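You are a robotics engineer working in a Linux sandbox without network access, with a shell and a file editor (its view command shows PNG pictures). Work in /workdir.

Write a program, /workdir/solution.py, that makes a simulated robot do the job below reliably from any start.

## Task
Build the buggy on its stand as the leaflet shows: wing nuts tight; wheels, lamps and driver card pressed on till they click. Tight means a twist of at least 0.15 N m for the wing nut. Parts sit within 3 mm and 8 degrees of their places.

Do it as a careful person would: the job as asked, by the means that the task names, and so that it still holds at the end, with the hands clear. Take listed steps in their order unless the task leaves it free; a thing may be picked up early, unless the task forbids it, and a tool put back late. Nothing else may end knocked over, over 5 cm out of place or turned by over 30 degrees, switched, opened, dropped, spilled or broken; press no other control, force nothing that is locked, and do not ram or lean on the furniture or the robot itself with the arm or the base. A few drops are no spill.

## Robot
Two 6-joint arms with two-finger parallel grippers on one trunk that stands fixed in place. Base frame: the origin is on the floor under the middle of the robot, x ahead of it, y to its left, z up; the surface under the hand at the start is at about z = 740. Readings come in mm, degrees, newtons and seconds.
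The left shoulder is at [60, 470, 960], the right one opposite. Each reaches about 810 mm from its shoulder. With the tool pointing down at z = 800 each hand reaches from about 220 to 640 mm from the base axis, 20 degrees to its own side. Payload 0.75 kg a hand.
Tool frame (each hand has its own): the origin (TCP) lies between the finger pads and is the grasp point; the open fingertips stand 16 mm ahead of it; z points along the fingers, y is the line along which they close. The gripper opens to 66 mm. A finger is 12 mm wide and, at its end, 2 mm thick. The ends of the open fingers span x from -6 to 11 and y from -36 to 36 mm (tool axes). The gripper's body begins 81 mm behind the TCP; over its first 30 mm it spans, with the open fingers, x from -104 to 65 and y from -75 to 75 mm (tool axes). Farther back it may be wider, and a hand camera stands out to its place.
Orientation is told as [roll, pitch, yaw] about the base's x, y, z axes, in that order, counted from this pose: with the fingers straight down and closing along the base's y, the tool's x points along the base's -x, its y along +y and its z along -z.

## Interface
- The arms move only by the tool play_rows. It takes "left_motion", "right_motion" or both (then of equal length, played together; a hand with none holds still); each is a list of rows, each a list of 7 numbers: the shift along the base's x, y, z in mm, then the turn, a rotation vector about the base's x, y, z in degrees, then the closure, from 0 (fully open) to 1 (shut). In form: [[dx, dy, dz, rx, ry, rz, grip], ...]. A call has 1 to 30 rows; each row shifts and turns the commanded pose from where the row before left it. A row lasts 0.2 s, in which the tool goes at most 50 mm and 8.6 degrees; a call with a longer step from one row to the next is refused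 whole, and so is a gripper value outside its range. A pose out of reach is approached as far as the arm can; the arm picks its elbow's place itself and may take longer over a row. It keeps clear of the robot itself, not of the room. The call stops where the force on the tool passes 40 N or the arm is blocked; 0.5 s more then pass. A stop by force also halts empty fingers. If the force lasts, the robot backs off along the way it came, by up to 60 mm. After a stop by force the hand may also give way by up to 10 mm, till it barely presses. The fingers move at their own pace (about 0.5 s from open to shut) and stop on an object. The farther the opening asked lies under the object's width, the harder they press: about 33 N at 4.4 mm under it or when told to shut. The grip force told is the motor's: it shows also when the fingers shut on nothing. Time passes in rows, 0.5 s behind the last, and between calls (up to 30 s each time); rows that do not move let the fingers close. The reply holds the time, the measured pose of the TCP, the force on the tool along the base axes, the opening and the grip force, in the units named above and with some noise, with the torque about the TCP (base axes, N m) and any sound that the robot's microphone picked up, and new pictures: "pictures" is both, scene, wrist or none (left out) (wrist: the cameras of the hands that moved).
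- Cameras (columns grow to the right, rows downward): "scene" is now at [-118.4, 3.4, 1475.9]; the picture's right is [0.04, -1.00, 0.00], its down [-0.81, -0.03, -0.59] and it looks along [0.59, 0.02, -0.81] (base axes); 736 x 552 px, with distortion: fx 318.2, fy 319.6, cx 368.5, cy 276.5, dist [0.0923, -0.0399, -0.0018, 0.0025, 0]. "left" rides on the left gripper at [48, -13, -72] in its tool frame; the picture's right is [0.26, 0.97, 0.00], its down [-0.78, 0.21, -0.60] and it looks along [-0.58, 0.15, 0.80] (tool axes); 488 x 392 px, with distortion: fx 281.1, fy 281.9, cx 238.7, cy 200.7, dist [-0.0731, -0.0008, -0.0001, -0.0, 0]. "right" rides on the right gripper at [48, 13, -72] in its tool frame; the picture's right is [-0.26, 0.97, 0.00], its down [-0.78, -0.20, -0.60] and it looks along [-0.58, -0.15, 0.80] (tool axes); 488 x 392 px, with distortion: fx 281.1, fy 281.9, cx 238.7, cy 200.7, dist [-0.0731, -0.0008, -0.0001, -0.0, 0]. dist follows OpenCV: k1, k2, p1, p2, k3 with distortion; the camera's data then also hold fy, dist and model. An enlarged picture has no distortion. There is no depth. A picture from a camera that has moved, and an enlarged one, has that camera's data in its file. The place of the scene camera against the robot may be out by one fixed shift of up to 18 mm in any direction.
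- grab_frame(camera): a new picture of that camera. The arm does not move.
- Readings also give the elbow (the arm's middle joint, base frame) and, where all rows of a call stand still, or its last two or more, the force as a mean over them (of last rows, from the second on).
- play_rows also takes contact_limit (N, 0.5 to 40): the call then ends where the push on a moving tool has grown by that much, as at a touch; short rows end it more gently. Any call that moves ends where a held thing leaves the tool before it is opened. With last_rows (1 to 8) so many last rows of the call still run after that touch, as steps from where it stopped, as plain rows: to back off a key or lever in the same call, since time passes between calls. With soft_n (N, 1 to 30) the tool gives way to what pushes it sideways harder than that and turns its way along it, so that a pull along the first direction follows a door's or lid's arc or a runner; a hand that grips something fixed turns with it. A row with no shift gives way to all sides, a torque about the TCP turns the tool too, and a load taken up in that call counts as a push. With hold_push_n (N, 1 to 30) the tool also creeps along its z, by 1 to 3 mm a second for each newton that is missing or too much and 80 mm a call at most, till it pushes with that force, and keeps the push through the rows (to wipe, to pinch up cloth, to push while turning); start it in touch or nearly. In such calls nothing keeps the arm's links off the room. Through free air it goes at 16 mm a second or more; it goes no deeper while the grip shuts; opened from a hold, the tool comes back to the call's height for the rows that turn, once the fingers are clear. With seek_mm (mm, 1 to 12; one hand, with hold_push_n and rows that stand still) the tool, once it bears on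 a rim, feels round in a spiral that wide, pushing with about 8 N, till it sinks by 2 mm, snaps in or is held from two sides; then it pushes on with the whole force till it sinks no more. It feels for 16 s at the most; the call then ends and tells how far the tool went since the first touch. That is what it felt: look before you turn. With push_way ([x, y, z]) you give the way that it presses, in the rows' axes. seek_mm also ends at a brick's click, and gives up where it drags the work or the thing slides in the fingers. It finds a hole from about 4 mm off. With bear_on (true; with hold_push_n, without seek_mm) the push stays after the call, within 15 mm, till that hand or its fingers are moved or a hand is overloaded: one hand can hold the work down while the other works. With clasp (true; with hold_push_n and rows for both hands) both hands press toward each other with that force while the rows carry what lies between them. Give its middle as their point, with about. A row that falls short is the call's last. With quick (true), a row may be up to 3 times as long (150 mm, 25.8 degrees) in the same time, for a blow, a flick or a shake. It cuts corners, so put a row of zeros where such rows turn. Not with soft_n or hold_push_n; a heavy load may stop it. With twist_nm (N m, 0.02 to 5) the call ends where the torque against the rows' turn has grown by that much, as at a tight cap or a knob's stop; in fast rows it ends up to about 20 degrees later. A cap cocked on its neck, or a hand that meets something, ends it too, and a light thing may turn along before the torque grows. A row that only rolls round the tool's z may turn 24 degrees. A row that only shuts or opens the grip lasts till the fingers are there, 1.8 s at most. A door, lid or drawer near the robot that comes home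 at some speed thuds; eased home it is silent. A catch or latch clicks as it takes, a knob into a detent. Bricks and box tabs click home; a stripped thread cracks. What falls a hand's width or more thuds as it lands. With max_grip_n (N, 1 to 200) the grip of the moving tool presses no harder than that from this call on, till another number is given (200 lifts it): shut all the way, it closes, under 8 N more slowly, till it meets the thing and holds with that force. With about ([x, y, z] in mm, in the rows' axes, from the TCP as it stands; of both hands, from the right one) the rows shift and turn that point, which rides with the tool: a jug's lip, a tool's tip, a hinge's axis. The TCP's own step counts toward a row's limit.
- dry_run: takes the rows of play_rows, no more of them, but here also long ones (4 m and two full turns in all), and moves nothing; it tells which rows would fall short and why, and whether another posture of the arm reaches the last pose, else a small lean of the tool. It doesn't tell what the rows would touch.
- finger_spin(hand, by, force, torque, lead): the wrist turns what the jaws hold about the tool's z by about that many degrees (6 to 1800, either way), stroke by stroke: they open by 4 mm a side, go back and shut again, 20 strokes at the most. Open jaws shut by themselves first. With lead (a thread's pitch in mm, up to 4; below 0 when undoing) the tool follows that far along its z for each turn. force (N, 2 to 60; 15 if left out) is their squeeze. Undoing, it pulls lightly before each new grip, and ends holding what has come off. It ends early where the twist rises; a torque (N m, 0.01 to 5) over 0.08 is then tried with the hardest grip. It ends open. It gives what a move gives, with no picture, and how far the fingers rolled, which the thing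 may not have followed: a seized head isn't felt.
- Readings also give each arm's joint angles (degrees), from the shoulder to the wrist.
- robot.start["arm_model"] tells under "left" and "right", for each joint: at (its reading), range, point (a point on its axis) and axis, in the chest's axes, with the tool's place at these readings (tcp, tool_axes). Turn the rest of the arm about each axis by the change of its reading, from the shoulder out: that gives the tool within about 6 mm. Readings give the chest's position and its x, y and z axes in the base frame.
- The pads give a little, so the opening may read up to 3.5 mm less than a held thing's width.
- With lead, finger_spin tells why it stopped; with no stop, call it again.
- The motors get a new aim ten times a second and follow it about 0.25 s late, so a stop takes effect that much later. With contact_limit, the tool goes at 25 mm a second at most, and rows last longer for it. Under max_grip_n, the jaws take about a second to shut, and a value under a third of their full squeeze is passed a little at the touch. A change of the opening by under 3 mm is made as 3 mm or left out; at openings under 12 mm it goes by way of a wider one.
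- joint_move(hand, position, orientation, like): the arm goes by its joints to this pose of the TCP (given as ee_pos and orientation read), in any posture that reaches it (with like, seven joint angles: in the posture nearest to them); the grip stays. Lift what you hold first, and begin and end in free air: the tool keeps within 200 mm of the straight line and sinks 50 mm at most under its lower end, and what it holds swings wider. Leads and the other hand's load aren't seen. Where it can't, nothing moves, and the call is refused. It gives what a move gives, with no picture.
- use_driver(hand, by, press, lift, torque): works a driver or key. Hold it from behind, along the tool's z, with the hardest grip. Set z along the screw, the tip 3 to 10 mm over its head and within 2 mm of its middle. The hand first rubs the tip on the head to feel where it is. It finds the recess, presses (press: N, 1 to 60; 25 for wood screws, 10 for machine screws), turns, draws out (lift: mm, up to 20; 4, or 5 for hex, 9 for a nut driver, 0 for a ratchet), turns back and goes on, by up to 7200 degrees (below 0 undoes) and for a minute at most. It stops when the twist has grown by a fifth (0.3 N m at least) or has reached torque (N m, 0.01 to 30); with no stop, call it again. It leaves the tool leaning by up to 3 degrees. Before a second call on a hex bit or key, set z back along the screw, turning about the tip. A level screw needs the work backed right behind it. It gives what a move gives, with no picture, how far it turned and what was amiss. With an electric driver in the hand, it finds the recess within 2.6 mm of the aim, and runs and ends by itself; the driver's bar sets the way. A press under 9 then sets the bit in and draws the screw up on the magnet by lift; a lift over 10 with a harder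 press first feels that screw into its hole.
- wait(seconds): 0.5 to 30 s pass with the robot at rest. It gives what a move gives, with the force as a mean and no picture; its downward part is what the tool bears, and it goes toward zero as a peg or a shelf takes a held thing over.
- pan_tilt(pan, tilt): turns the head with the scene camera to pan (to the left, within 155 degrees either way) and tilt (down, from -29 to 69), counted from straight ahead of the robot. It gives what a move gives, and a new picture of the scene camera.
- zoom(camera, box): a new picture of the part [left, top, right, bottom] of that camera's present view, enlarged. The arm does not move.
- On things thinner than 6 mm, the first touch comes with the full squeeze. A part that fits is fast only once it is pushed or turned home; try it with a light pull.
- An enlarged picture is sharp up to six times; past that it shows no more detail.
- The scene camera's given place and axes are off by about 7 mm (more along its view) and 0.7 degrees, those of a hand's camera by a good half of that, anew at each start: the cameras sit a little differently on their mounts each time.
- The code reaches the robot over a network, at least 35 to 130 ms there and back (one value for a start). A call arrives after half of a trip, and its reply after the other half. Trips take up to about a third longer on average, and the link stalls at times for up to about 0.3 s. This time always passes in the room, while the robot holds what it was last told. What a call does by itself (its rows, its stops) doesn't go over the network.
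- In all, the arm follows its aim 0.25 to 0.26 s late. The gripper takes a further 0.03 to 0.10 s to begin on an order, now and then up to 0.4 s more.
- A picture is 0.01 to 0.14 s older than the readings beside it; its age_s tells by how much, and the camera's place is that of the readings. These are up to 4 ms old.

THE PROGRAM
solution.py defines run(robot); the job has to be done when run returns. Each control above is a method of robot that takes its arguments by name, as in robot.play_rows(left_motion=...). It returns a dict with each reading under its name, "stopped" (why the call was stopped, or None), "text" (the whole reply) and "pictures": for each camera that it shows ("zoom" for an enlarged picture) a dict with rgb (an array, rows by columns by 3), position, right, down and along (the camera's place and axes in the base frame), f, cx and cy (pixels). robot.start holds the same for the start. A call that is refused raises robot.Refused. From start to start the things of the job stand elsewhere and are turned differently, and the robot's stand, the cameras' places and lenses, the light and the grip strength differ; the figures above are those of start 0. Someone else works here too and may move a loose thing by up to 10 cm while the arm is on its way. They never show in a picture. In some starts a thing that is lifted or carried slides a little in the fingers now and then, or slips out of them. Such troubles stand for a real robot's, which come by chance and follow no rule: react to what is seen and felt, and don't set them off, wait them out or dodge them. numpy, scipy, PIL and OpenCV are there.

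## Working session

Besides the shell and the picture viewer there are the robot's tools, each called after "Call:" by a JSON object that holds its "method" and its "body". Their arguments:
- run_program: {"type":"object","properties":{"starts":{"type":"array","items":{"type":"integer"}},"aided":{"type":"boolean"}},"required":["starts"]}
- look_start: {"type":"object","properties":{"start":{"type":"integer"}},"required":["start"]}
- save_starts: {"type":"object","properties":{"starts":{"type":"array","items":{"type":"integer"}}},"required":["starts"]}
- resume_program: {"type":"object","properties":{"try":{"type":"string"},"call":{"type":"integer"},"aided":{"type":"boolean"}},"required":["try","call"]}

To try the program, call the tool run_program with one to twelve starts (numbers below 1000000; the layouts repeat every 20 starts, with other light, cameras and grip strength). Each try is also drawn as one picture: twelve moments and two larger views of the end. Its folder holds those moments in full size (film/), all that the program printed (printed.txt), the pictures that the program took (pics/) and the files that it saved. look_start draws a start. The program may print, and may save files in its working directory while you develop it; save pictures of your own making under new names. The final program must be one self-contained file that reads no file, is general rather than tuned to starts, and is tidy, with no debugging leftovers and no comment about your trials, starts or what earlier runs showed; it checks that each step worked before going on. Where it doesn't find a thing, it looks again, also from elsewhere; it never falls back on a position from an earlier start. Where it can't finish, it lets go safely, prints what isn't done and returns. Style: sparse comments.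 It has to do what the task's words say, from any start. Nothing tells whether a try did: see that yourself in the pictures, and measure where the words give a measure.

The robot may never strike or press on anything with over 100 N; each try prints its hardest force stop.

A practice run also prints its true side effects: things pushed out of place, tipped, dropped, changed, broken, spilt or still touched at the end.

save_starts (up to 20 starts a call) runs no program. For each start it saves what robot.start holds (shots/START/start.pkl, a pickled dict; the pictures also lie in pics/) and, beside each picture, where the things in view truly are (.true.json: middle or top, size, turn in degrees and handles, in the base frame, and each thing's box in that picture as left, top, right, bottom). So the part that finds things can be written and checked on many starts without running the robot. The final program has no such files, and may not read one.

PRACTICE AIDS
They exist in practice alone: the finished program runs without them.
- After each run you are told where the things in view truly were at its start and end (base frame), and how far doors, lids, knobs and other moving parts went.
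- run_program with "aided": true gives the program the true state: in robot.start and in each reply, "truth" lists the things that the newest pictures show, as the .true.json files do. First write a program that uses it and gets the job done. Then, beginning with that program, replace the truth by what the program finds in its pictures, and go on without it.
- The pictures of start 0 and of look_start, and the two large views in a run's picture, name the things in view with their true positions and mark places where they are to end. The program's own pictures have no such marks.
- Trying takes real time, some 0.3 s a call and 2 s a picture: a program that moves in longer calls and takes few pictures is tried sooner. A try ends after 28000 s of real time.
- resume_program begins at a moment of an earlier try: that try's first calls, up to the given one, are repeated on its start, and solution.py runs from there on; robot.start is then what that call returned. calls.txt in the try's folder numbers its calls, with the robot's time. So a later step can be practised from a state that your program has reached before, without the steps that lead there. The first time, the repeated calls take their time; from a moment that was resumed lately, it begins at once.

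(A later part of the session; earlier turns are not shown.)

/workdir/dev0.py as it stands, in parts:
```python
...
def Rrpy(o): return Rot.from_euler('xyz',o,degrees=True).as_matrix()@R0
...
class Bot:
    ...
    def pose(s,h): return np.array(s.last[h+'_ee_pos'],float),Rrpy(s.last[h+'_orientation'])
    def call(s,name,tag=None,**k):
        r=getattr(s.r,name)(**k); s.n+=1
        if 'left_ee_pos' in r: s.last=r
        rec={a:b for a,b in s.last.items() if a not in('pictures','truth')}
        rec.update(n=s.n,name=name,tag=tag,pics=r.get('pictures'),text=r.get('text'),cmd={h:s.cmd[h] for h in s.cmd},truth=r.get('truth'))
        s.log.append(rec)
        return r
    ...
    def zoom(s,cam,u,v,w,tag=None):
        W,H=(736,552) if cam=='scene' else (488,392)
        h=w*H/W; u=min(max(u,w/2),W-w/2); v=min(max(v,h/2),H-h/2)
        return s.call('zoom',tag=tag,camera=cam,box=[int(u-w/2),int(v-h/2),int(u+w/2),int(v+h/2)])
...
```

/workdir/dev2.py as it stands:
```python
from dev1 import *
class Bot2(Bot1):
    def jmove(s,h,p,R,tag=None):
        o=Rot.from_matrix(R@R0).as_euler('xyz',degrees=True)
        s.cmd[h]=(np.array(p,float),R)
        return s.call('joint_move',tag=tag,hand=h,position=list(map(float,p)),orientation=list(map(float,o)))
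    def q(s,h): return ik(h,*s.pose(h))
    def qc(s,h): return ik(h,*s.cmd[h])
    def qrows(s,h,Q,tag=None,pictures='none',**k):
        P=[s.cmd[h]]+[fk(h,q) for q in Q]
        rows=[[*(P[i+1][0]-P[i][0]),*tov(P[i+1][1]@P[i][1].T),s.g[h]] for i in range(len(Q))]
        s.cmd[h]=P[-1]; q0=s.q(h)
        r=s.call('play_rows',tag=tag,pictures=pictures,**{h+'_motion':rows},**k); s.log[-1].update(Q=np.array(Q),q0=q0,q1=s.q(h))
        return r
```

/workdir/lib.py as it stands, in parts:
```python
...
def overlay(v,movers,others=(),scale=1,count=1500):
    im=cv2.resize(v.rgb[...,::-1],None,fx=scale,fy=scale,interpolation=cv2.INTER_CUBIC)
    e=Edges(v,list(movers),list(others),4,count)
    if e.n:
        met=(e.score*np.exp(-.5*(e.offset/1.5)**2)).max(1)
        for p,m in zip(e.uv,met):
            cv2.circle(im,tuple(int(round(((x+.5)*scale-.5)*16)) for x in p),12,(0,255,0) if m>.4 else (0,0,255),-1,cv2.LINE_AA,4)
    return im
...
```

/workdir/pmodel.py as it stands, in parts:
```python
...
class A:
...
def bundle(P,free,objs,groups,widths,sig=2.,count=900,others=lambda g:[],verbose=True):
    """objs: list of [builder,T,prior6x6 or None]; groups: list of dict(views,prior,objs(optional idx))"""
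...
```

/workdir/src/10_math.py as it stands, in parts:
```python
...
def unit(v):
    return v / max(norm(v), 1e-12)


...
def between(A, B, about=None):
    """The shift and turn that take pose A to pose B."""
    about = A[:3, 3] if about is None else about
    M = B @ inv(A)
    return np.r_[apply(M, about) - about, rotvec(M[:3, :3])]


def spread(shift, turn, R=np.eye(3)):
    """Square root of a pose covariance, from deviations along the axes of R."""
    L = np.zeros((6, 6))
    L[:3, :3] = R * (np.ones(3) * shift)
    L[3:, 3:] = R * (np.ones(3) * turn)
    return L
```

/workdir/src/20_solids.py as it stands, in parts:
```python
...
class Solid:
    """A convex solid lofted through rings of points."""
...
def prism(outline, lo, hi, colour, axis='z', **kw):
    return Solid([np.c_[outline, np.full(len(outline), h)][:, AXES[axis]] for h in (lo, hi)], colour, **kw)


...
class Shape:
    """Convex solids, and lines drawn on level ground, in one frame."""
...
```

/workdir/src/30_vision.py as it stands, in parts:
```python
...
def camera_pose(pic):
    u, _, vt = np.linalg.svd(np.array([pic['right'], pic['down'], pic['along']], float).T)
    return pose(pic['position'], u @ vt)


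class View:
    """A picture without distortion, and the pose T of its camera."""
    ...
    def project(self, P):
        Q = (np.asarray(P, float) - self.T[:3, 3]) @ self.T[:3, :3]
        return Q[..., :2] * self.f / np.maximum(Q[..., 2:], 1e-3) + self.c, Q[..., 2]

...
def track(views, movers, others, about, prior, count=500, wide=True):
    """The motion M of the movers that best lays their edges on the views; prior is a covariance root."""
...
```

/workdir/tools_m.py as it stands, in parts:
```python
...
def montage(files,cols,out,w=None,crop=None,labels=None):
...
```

View /workdir/tmp/a.png

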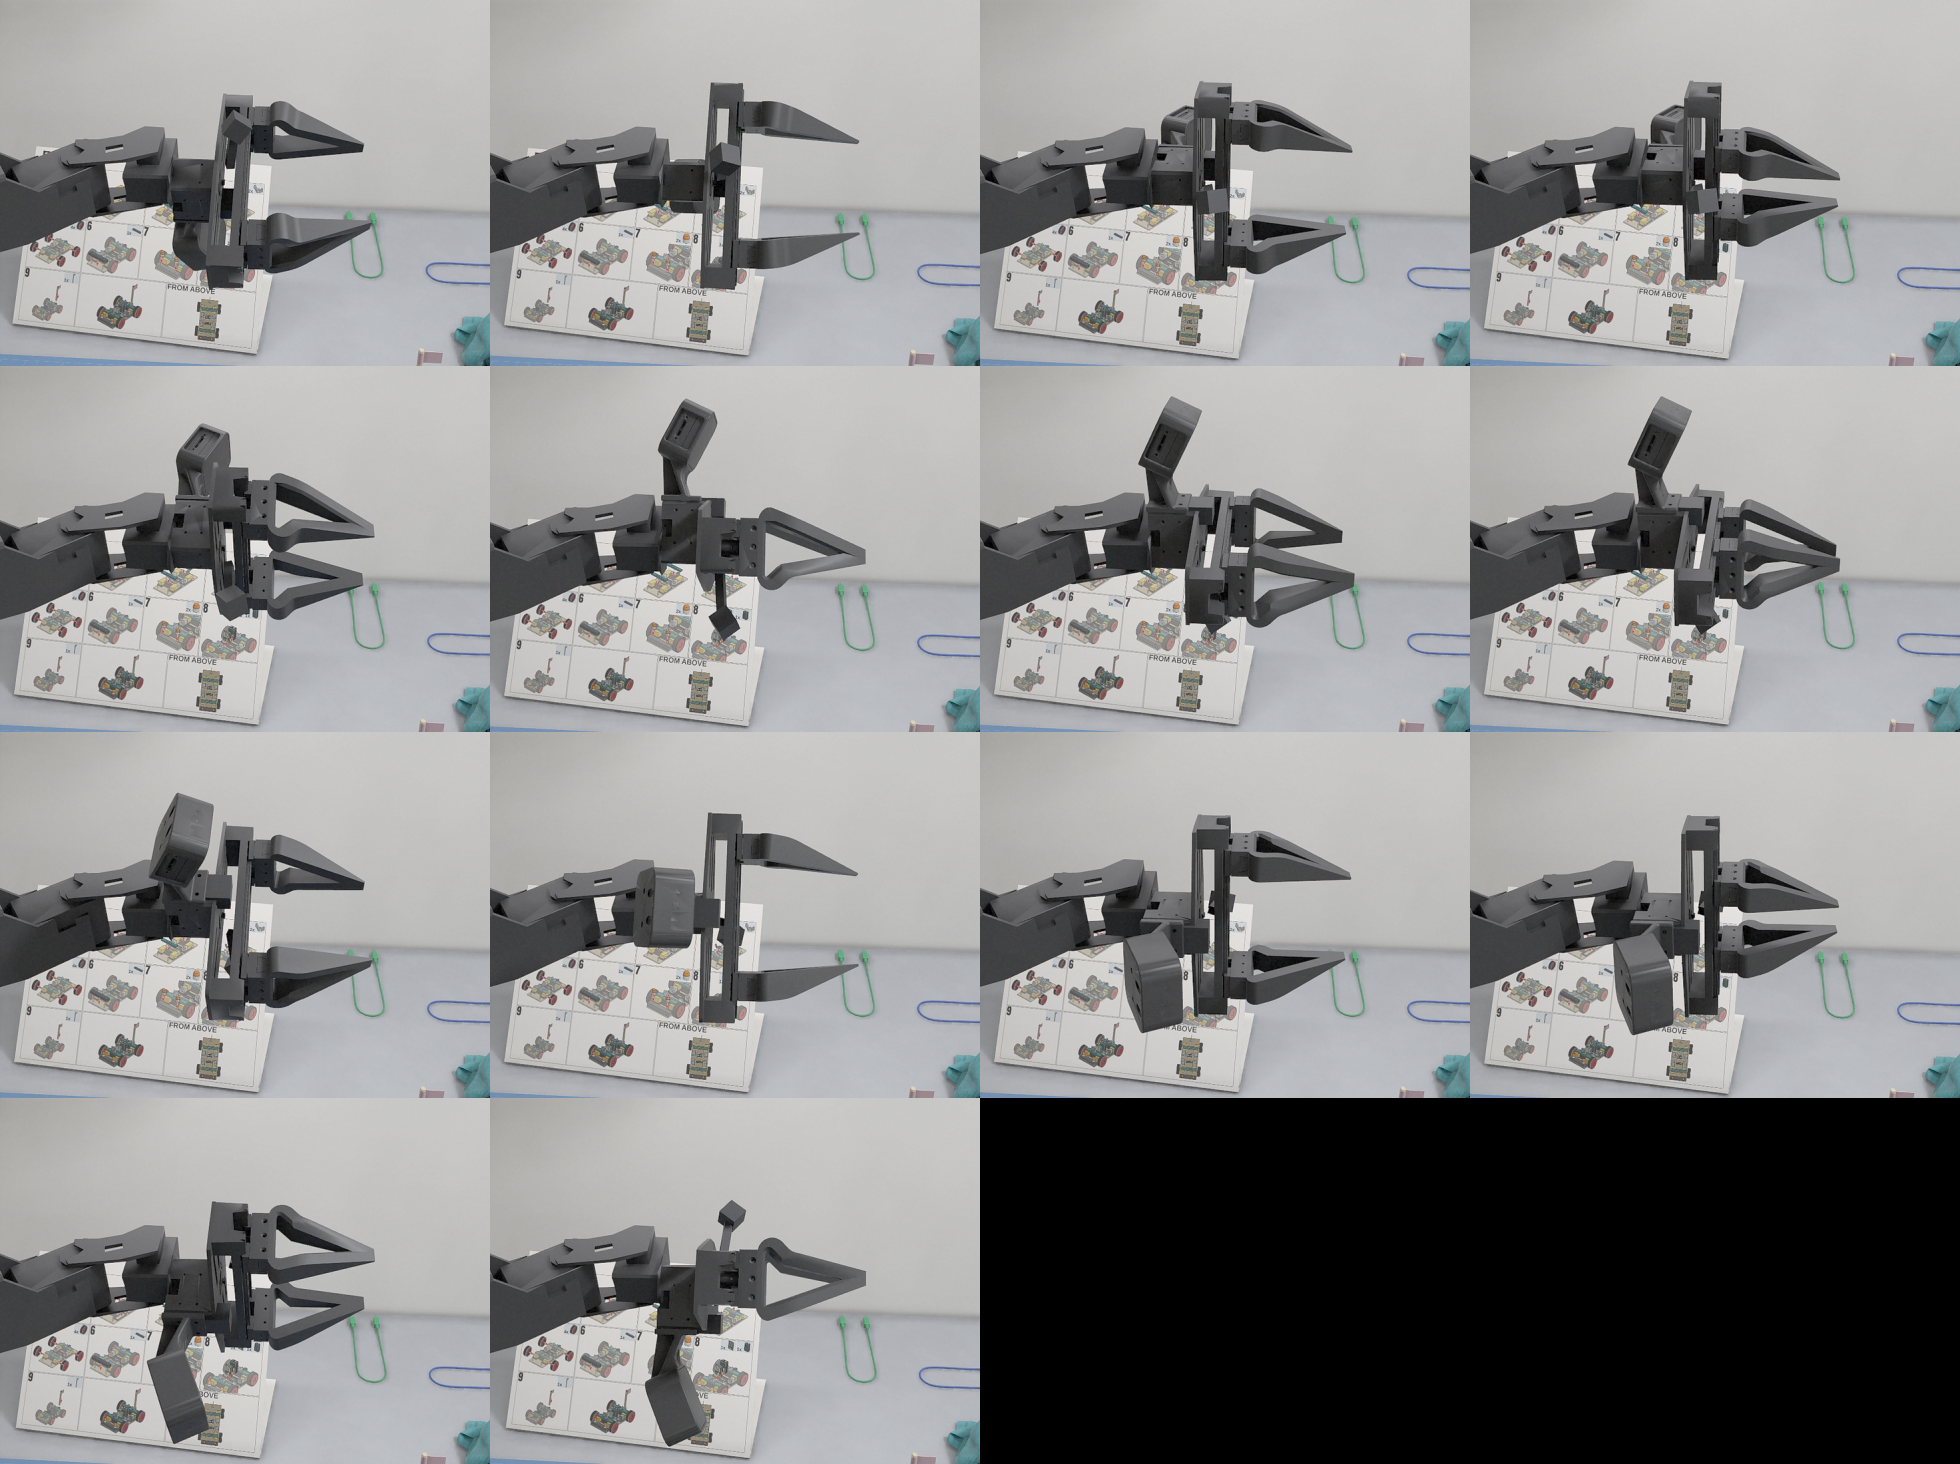

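```bash
cd /workdir && cat > t12.py <<'EOF'
from pmodel import *
from dev0 import Rrpy
L=pickle.load(open('runs/013_start2/log.pkl','rb'))['log']
V=[r for r in L if r['tag']=='near']
ims=[]
for k in (1,4,7):
    r=V[k]; T=pose(r['left_ee_pos'],Rrpy(r['left_orientation'])); v=View(r['pics']['zoom']); v.T=inv(T)@v.T; print(v.T[:3,3],v.f)
    im=np.uint8(255*(v.rgb[...,::-1]/255.)**.6)
    ims.append(im)
montage(ims,3,'tmp/a.png',w=660)
EOF
python3 t12.py
```

```text
[473.37  -5.92 -63.24] 2221.2
[  -9.08 -470.4   -62.28] 2221.2
[-468.83    9.85  -59.96] 2221.2
```

View /workdir/tmp/a.png

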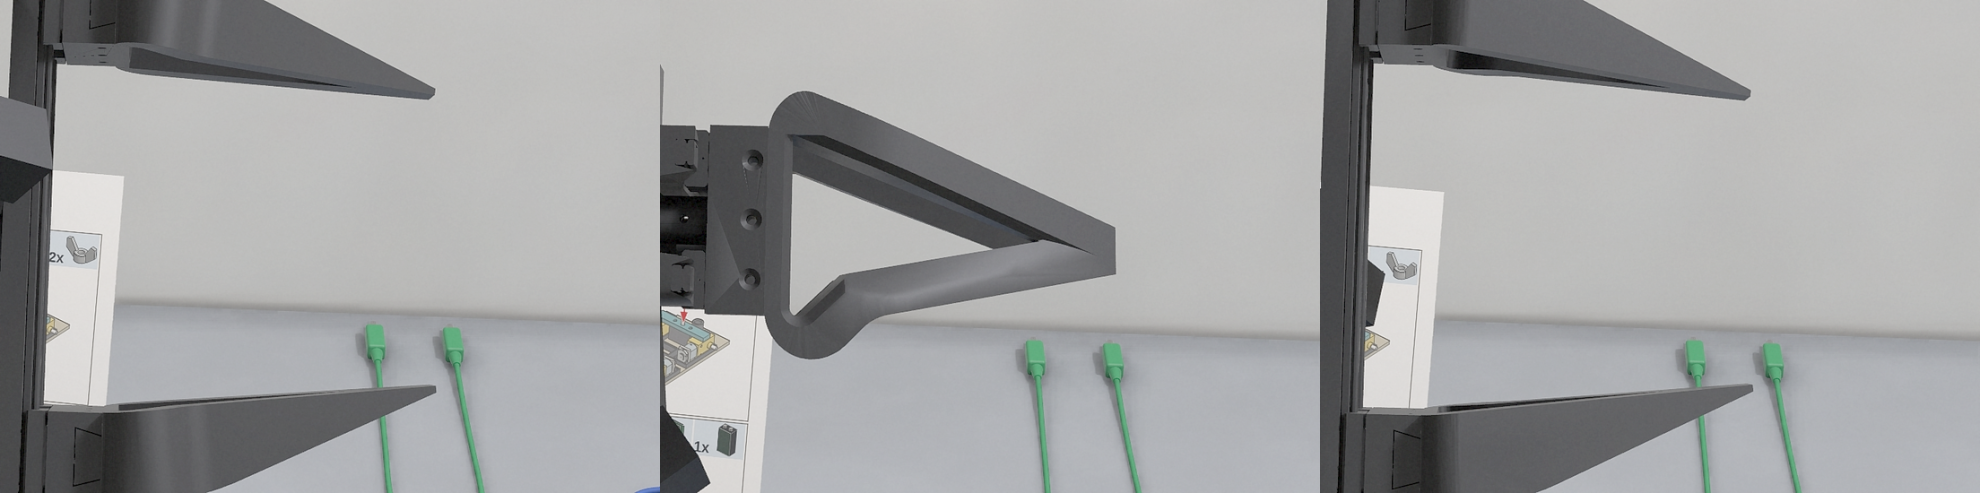

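```bash
cd /workdir && cat > t12.py <<'EOF'
from pmodel import *
from dev0 import Rrpy
K=(40,40,43)
F0=dict(a0=-5,b0=5,i0=0,o0=1.6, a1=-25,b1=14.5,i1=3.3,oa1=18,ob1=18, bx=20,bz=-48.5,br=10,bi=4,bo=24)
def finger(d,s):
    p=A(d)
    S=Solid([[(p.a0,s*p.i0,16),(p.b0,s*p.i0,16),(p.b0,s*p.o0,16),(p.a0,s*p.o0,16)],[(p.a1,s*p.i1,-33),(p.b1,s*p.i1,-33),(p.b1,s*p.ob1,-33),(p.a1,s*p.oa1,-33)]],K,curved=True); S.smooth[:]=True
    B=prism([(-25,-33),(14.5,-33),(24,-40),(29,-48),(24,-57),(-26,-57),(-30,-48)],s*3.5,s*25,K,'y',trust=0)
    return Shape([S,B,box(-22,22,s*4,s*25,-72,-57,K,trust=0)])
fl=lambda d:finger(d,1); fr=lambda d:finger(d,-1)
def tool(r,h): return pose(r[h+'_ee_pos'],Rrpy(r[h+'_orientation']))
if __name__=='__main__':
    L=pickle.load(open('runs/013_start2/log.pkl','rb'))['log']
    objs=[];G=[];idx={}
    def ob(w):
        if w not in idx: idx[w]=[len(objs),len(objs)+1]; objs.extend([[fl,pose((0,w/2,0)),None],[fr,pose((0,-w/2,0)),None]])
        return idx[w]
    P=dict(F0)
    for r in L:
        if r['tag']=='near':
            v=View(r['pics']['zoom']); v.T=inv(tool(r,'left'))@v.T; o=ob(r['left_grip_width']); T0=v.T.copy()
            mv=[(objs[i][0](P),objs[i][1]) for i in o]
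            pr=spread((8,8,1e-3),1e-3,v.T[:3,:3]); f=track([v],mv,[],vec(0,0,0),pr); v.T=inv(f.M)@v.T
            G.append(dict(views=[v],objs=o,prior=np.diag([10,10,10,1.2,1.2,1.2]),T0=T0))
    r=bundle(P,list(P)[:9],objs,G,[6,5,4,3,2,1.5,1.2,1,1],2.,count=500); print(r)
    for g in G: print(round(g['q'],2),g['views'][0].T[:3,3],g['T0'][:3,3],between(g['T0'],g['views'][0].T,vec(0,0,0)))
    pickle.dump((P,[g['views'][0].T for g in G]),open('tmp/fing.pkl','wb'))
    montage([overlay(g['views'][0],[(objs[i][0](P),objs[i][1]) for i in g['objs']],count=200) for g in G[:9]],3,'tmp/a.png',w=600)
EOF
python3 t12.py
```

```text
6 q 0.401; 5 q 0.509; 4 q 0.622; 3 q 0.717; 2 q 0.758; 1.5 q 0.773; 1.2 q 0.778; 1 q 0.779; 1 q 0.78; 
{'a0': (np.float64(-5.15), np.float64(0.97)), 'b0': (np.float64(4.56), np.float64(0.97)), 'i0': (np.float64(-1.97), np.float64(0.22)), 'o0': (np.float64(-0.58), np.float64(0.24)), 'a1': (np.float64(-23.67), np.float64(0.97)), 'b1': (np.float64(13.81), np.float64(0.96)), 'i1': (np.float64(3.25), np.float64(0.23)), 'oa1': (np.float64(21.4), np.float64(0.27)), 'ob1': (np.float64(21.29), np.float64(0.27))}
0.93 [376.99 236.67 -55.34] [417.38 226.85 -65.91] [-27.92  -9.46  18.71  -1.63   0.2    2.96]
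0.97 [442.81  24.06 -57.01] [473.37  -5.92 -63.24] [-28.34   3.31  18.49  -1.52   1.46   3.46]
0.49 [ 430.45 -227.31  -54.93] [ 405.13 -240.81  -61.27] [16.95 -2.59 11.39 -1.04  1.3   2.41]
0.69 [ 268.57 -418.11  -54.32] [ 229.66 -411.52  -61.36] [ 16.36 -21.74  17.33   0.21   2.09   3.54]
1.0 [  -0.8  -457.67  -59.78] [  -9.08 -470.4   -62.28] [ 2.   10.73 16.54  1.72  0.72  0.87]
0.99 [-218.47 -399.05  -51.94] [-241.13 -403.81  -62.89] [ 7.95 12.25 16.85  1.46  1.1   2.25]
0.89 [-377.67 -238.92  -49.85] [-409.94 -229.65  -61.94] [20.12  9.58 18.22  1.78  0.19  2.96]
0.96 [-446.98  -20.17  -42.66] [-468.83    9.85  -59.96] [21.61 -3.29 17.66  1.48 -0.03  3.46]
0.47 [-419.25  219.84  -76.63] [-402.36  240.95  -60.46] [-10.85  -3.99   5.38  -0.4   -2.81   2.35]
0.22 [-257.2   425.37  -85.91] [-219.49  412.85  -57.66] [-30.63  18.49 -14.79  -0.82  -1.94   1.3 ]
1.0 [-11.17 453.35 -59.21] [  9.58 467.32 -57.38] [ -8.77 -11.35  17.11  -2.33  -0.57   1.55]
```

View /workdir/tmp/a.png

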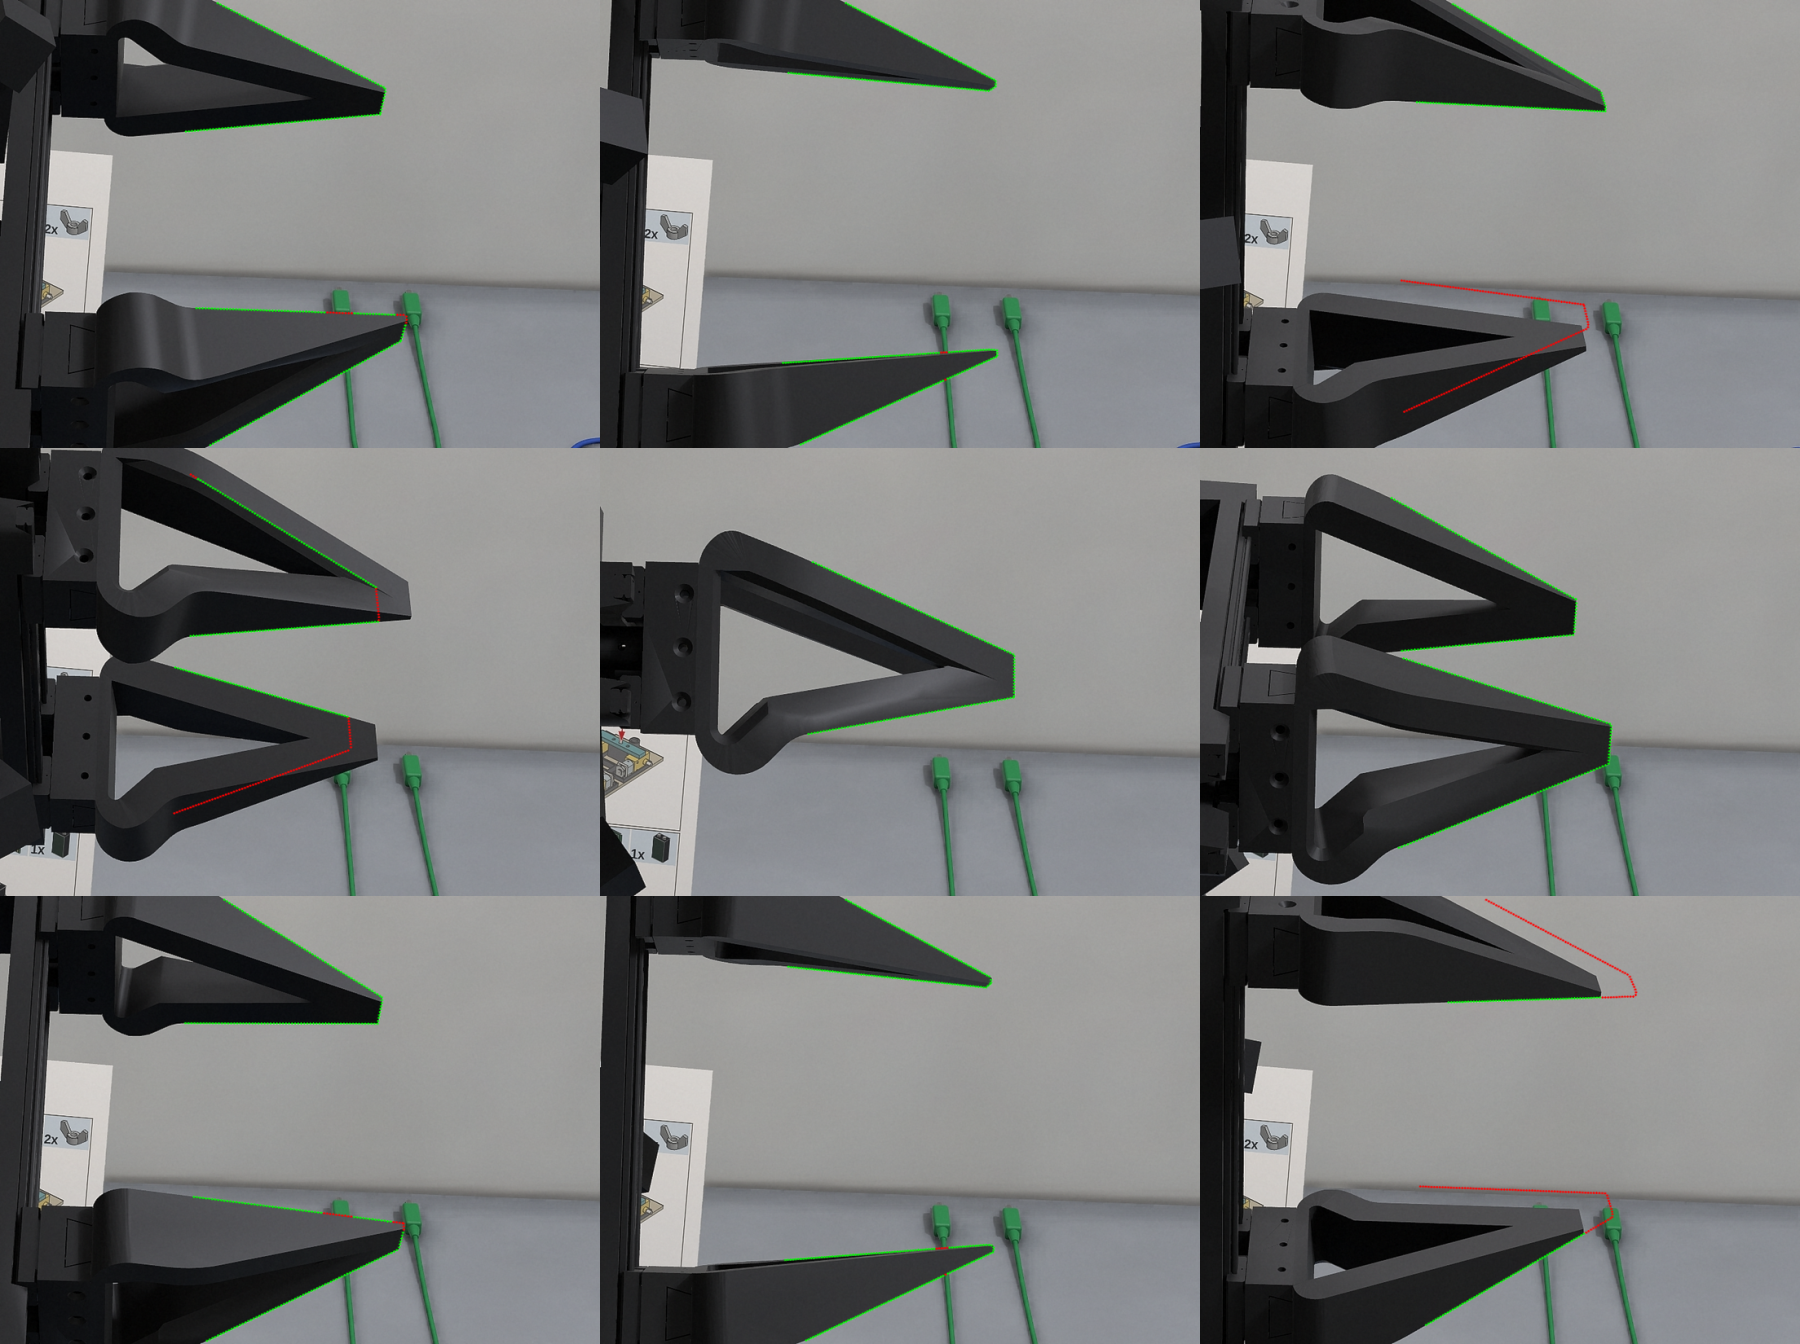

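```bash
cd /workdir && cat > t13.py <<'EOF'
from t12 import *
P,Ts=pickle.load(open('tmp/fing.pkl','rb'))
P.update(i0=0,o0=1.4,i1=5.2,oa1=23,ob1=23)
objs=[];G=[];idx={}
def ob(w):
    if w not in idx: idx[w]=[len(objs),len(objs)+1]; objs.extend([[fl,pose((0,w/2,0)),None],[fr,pose((0,-w/2,0)),None]])
    return idx[w]
L=[r for r in pickle.load(open('runs/013_start2/log.pkl','rb'))['log'] if r['tag']=='near']
for k,(r,T) in enumerate(zip(L,Ts)):
    if k in(2,3,8,9): continue
    v=View(r['pics']['zoom']); T=T.copy(); T[:3,3]+=unit(T[:3,3])*22; v.T=T; G.append(dict(views=[v],objs=ob(r['left_grip_width']),prior=np.diag([10,10,10,1.2,1.2,1.2])))
n0=len(G)
L=pickle.load(open('runs/008_start2/log.pkl','rb'))['log']
# one group per camera: openings differ per view, so shift objects per view
import pmodel
HG=[]
for h in('left','right'):
    for r in L:
        if r['tag'] and r['tag'][:2] in('g0','g1') and r['tag'] not in('g0.85','g0.95'):
            v=View(r['pics'][h]); v.T=inv(tool(r,h))@v.T; T0=v.T.copy(); o=ob(r[h+'_grip_width'])
            if r['tag']=='g0.25':
                f=track([v],[(objs[i][0](P),objs[i][1]) for i in o],[],v.T[:3,3],spread(2.5,.4)); M=inv(f.M); print(h,f.quality,between(T0,M@T0))
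            v.T=M@v.T
            G.append(dict(views=[v],objs=o,prior=spread(1.,.2),T0=T0,h=h,w=r[h+'_grip_width']))
r=bundle(P,list(P)[:9],objs,G,[8,6,5,4,3,2,1.5,1.2,1,1,1,1],1.,count=500); print({k:tuple(map(float,v)) for k,v in r.items()})
for g in G: print(round(g['q'],2),g['views'][0].T[:3,3],(g['h'],g['w'],between(g['T0'],g['views'][0].T)) if 'h' in g else '')
pickle.dump(P,open('tmp/fing2.pkl','wb'))
montage([overlay(g['views'][0],[(objs[i][0](P),objs[i][1]) for i in g['objs']],count=200) for g in G[n0:][::2]],4,'tmp/a.png')
EOF
python3 t13.py
```

```text
left 0.9542721759121647 [-5.61 -0.66  2.84 -0.25  0.67 -0.2 ]
right 0.9208374772182535 [-3.95  0.2  -3.04  0.23  0.61  0.18]
8 q 0.699; 6 q 0.949; 5 q 0.954; 4 q 0.957; 3 q 0.957; 2 q 0.959; 1.5 q 0.96; 1.2 q 0.959; 1 q 0.959; 1 q 0.959; 1 q 0.959; 1 q 0.959; 
{'a0': (-5.34, 0.27), 'b0': (4.78, 0.26), 'i0': (0.02, 0.04), 'o0': (1.52, 0.07), 'a1': (-23.94, 0.27), 'b1': (14.04, 0.26), 'i1': (5.23, 0.06), 'oa1': (23.61, 0.13), 'ob1': (23.45, 0.11)}
0.93 [400.93 252.33 -59.55] 
0.97 [471.52  25.76 -59.6 ] 
1.0 [   5.78 -477.49  -62.71] 
0.99 [-228.   -421.51  -54.2 ] 
0.89 [-401.26 -254.9   -52.64] 
0.96 [-476.09  -21.54  -42.77] 
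1.0 [-18.75 473.7  -60.17] 
0.96 [ 42.56 -13.82 -69.4 ] ('left', 50.0, array([-5.63, -0.82,  3.73, -0.35,  0.68, -0.27]))
0.99 [ 42.72 -14.   -69.8 ] ('left', 33.0, array([-5.37, -0.88,  2.69, -0.31,  0.68, -0.39]))
0.99 [ 43.09 -13.83 -70.9 ] ('left', 20.1, array([-4.89, -0.63,  1.63, -0.14,  0.75, -0.34]))
0.99 [ 42.59 -13.46 -69.47] ('left', 12.9, array([-5.44, -0.33,  3.1 , -0.1 ,  0.71, -0.27]))
0.99 [ 42.97 -13.72 -70.24] ('left', 6.1, array([-5.  , -0.66,  2.29, -0.23,  0.72, -0.33]))
0.98 [ 43.57 -13.87 -69.91] ('left', 0.0, array([-4.79, -1.07,  3.13, -0.23,  0.64, -0.21]))
0.95 [ 42.57 -13.6  -69.28] ('left', 66.0, array([-5.79, -0.81,  3.76, -0.26,  0.69, -0.17]))
0.93 [ 44.98  13.77 -74.88] ('right', 50.0, array([-4.02,  0.39, -2.27,  0.35,  0.68,  0.24]))
0.92 [ 45.09  13.79 -75.4 ] ('right', 33.0, array([-3.92,  0.52, -2.69,  0.24,  0.71,  0.34]))
0.95 [ 45.19  13.62 -75.49] ('right', 20.1, array([-3.81,  0.35, -2.78,  0.23,  0.71,  0.27]))
0.93 [ 44.58  13.18 -73.94] ('right', 12.9, array([-4.3 , -0.1 , -1.24,  0.18,  0.61,  0.17]))
0.94 [ 45.26  13.26 -75.48] ('right', 6.1, array([-3.61, -0.02, -2.69,  0.16,  0.64,  0.11]))
0.96 [ 45.92  13.7  -75.38] ('right', 0.0, array([-2.95,  0.43, -2.68,  0.23,  0.56,  0.2 ]))
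0.95 [ 44.99  13.66 -74.78] ('right', 66.0, array([-3.88,  0.38, -1.99,  0.38,  0.6 ,  0.15]))
```

View /workdir/tmp/a.png

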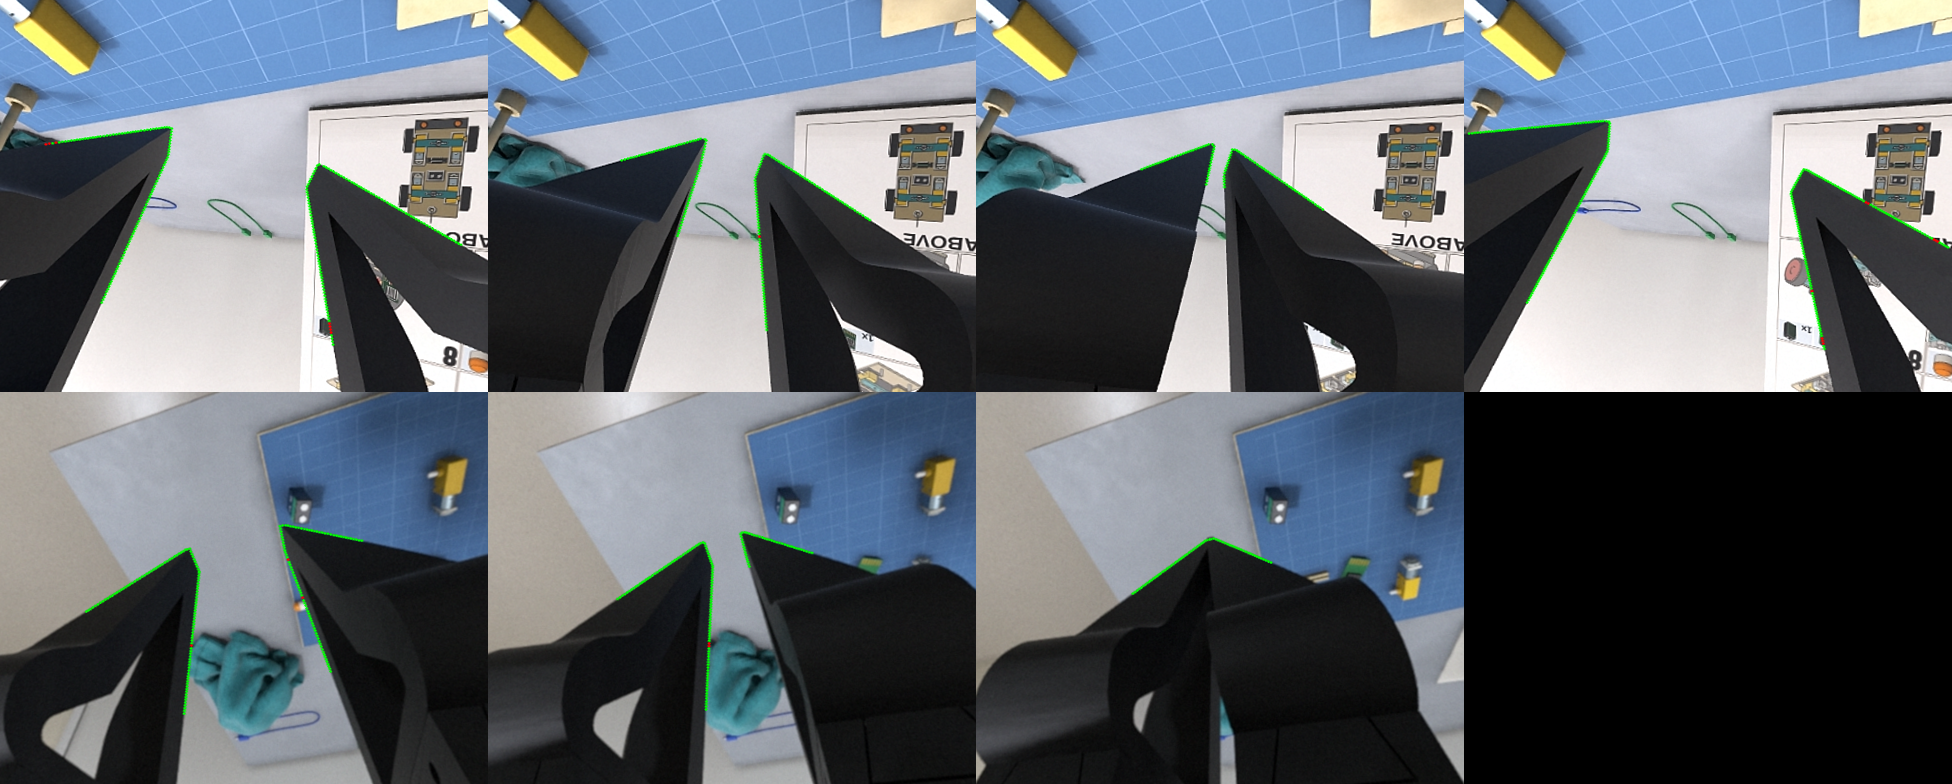

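```bash
cd /workdir && cat > t14.py <<'EOF'
from t12 import *
P=pickle.load(open('tmp/fing2.pkl','rb')); out=[]
for s in range(20):
    r=pickle.load(open(f'shots/{s}/start.pkl','rb'))
    for h in('left','right'):
        v=View(r['pictures'][h]); v.T=inv(tool(r,h))@v.T; w=r[h+'_grip_width']; T0=v.T.copy()
        mv=[(fl(P),pose((4.4,w/2,0))),(fr(P),pose((4.4,-w/2,0)))]
        f=track([v],mv,[],v.T[:3,3],spread(4,.6)); v.T=inv(f.M)@v.T
        d=between(T0,v.T); out.append(np.r_[f.quality,d,v.T[:3,3]*(1,1 if h=='right' else -1,1),np.sqrt(np.diag(f.cov))])
out=np.array(out); g=out[:,0]>.7; print(out[:,0]); print(out[g].mean(0)); print(out[g].std(0))
L=[r for r in pickle.load(open('runs/013_start2/log.pkl','rb'))['log']]
near=[r for r in L if r['tag']=='near']; wide=[L[L.index(r)-1] if 0 else L[r['n']-2] for r in near]
ims=[]
for k in(4,1):
    v=View(near[k]['pics']['zoom']); T=pickle.load(open('tmp/fing.pkl','rb'))[1][k].copy(); T[:3,3]+=unit(T[:3,3])*22; v.T=pose((4.4,0,0))@T
    f=track([v],[(fl(P),pose((4.4,33,0))),(fr(P),pose((4.4,-33,0)))],[],vec(0,0,0),spread(3,1)); v.T=inv(f.M)@v.T
    w=View(wide[k]['pics']['zoom']); w.T=v.T@inv(camera_pose(near[k]['pics']['zoom']))@w.T
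    im=cv2.resize(np.uint8(255*(w.rgb[...,::-1]/255.)**.6),None,fx=1.35,fy=1.35)
    for a in range(-120,121,20):
        for z in range(-260,21,20):
            p=w.project(vec(a,0,z) if k==4 else vec(0,a,z))[0]*1.35; cv2.circle(im,tuple(np.int32(p)),3 if a%100==0 and z%100==0 else 1,(0,0,255),-1)
    ims.append(im)
montage(ims,2,'tmp/a.png')
EOF
python3 t14.py
```

```text
[0.88 0.95 0.86 0.89 0.88 0.87 0.89 0.86 0.87 0.86 0.89 0.89 0.87 0.83 0.91 0.86 0.88 0.88 0.87 0.89 0.9  0.92 0.88 0.86 0.94 0.9  0.86 0.89 0.88 0.89 0.9  0.91 0.9
 0.92 0.93 0.89 0.89 0.88 0.91 0.9 ]
[  0.89  -0.62  -0.08   0.77  -0.08   0.41  -0.06  47.69  13.33 -71.81   0.16   0.31   0.2    0.15   0.14   0.11]
[0.02 3.64 2.68 4.25 0.34 0.21 0.32 3.59 2.51 4.25 0.01 0.03 0.02 0.02 0.01 0.01]
```

View /workdir/tmp/a.png

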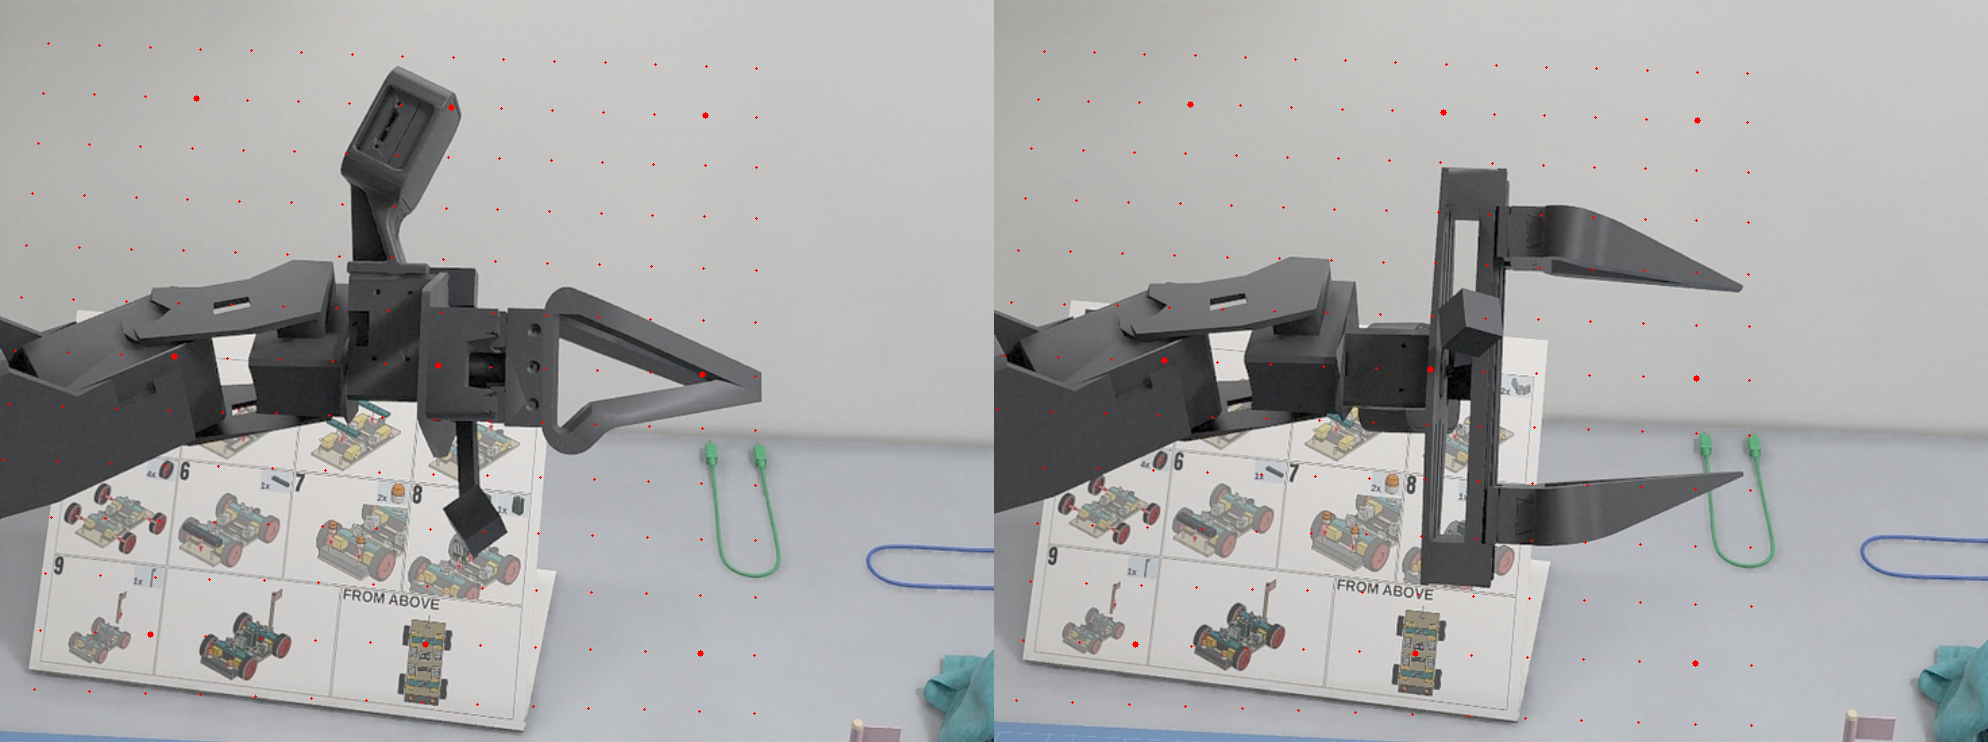

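```bash
cd /workdir
cat > solution.py <<'EOF'
import sys,os,time; sys.path.insert(0,'/workdir')
from dev2 import *
def run(robot):
    b=Bot2(robot); T=[time.time()]
    b.call('play_rows',left_motion=[[-3,10,3,0,0,0,0]]*20,right_motion=[[-3,-10,0,0,0,0,0]]*20); T.append(time.time())
    b.call('wait',seconds=10); T.append(time.time())
    for k in range(4): b.call('grab_frame',camera='left')
    T.append(time.time())
    for k in range(4): b.zoom('left',240,150,150)
    T.append(time.time())
    for k in range(4): b.zoom('scene',360,250,150)
    T.append(time.time())
    for k in range(8): b.call('play_rows',left_motion=[[0,0,1,0,0,0,0]])
    T.append(time.time())
    open('/workdir/tmp/times.txt','a').write(f'{os.getcwd()} {T[0]%1000:.1f} {np.round(np.diff(T),1)}\n')
EOF
rm -f tmp/times.txt
```

```text
(no output)
```

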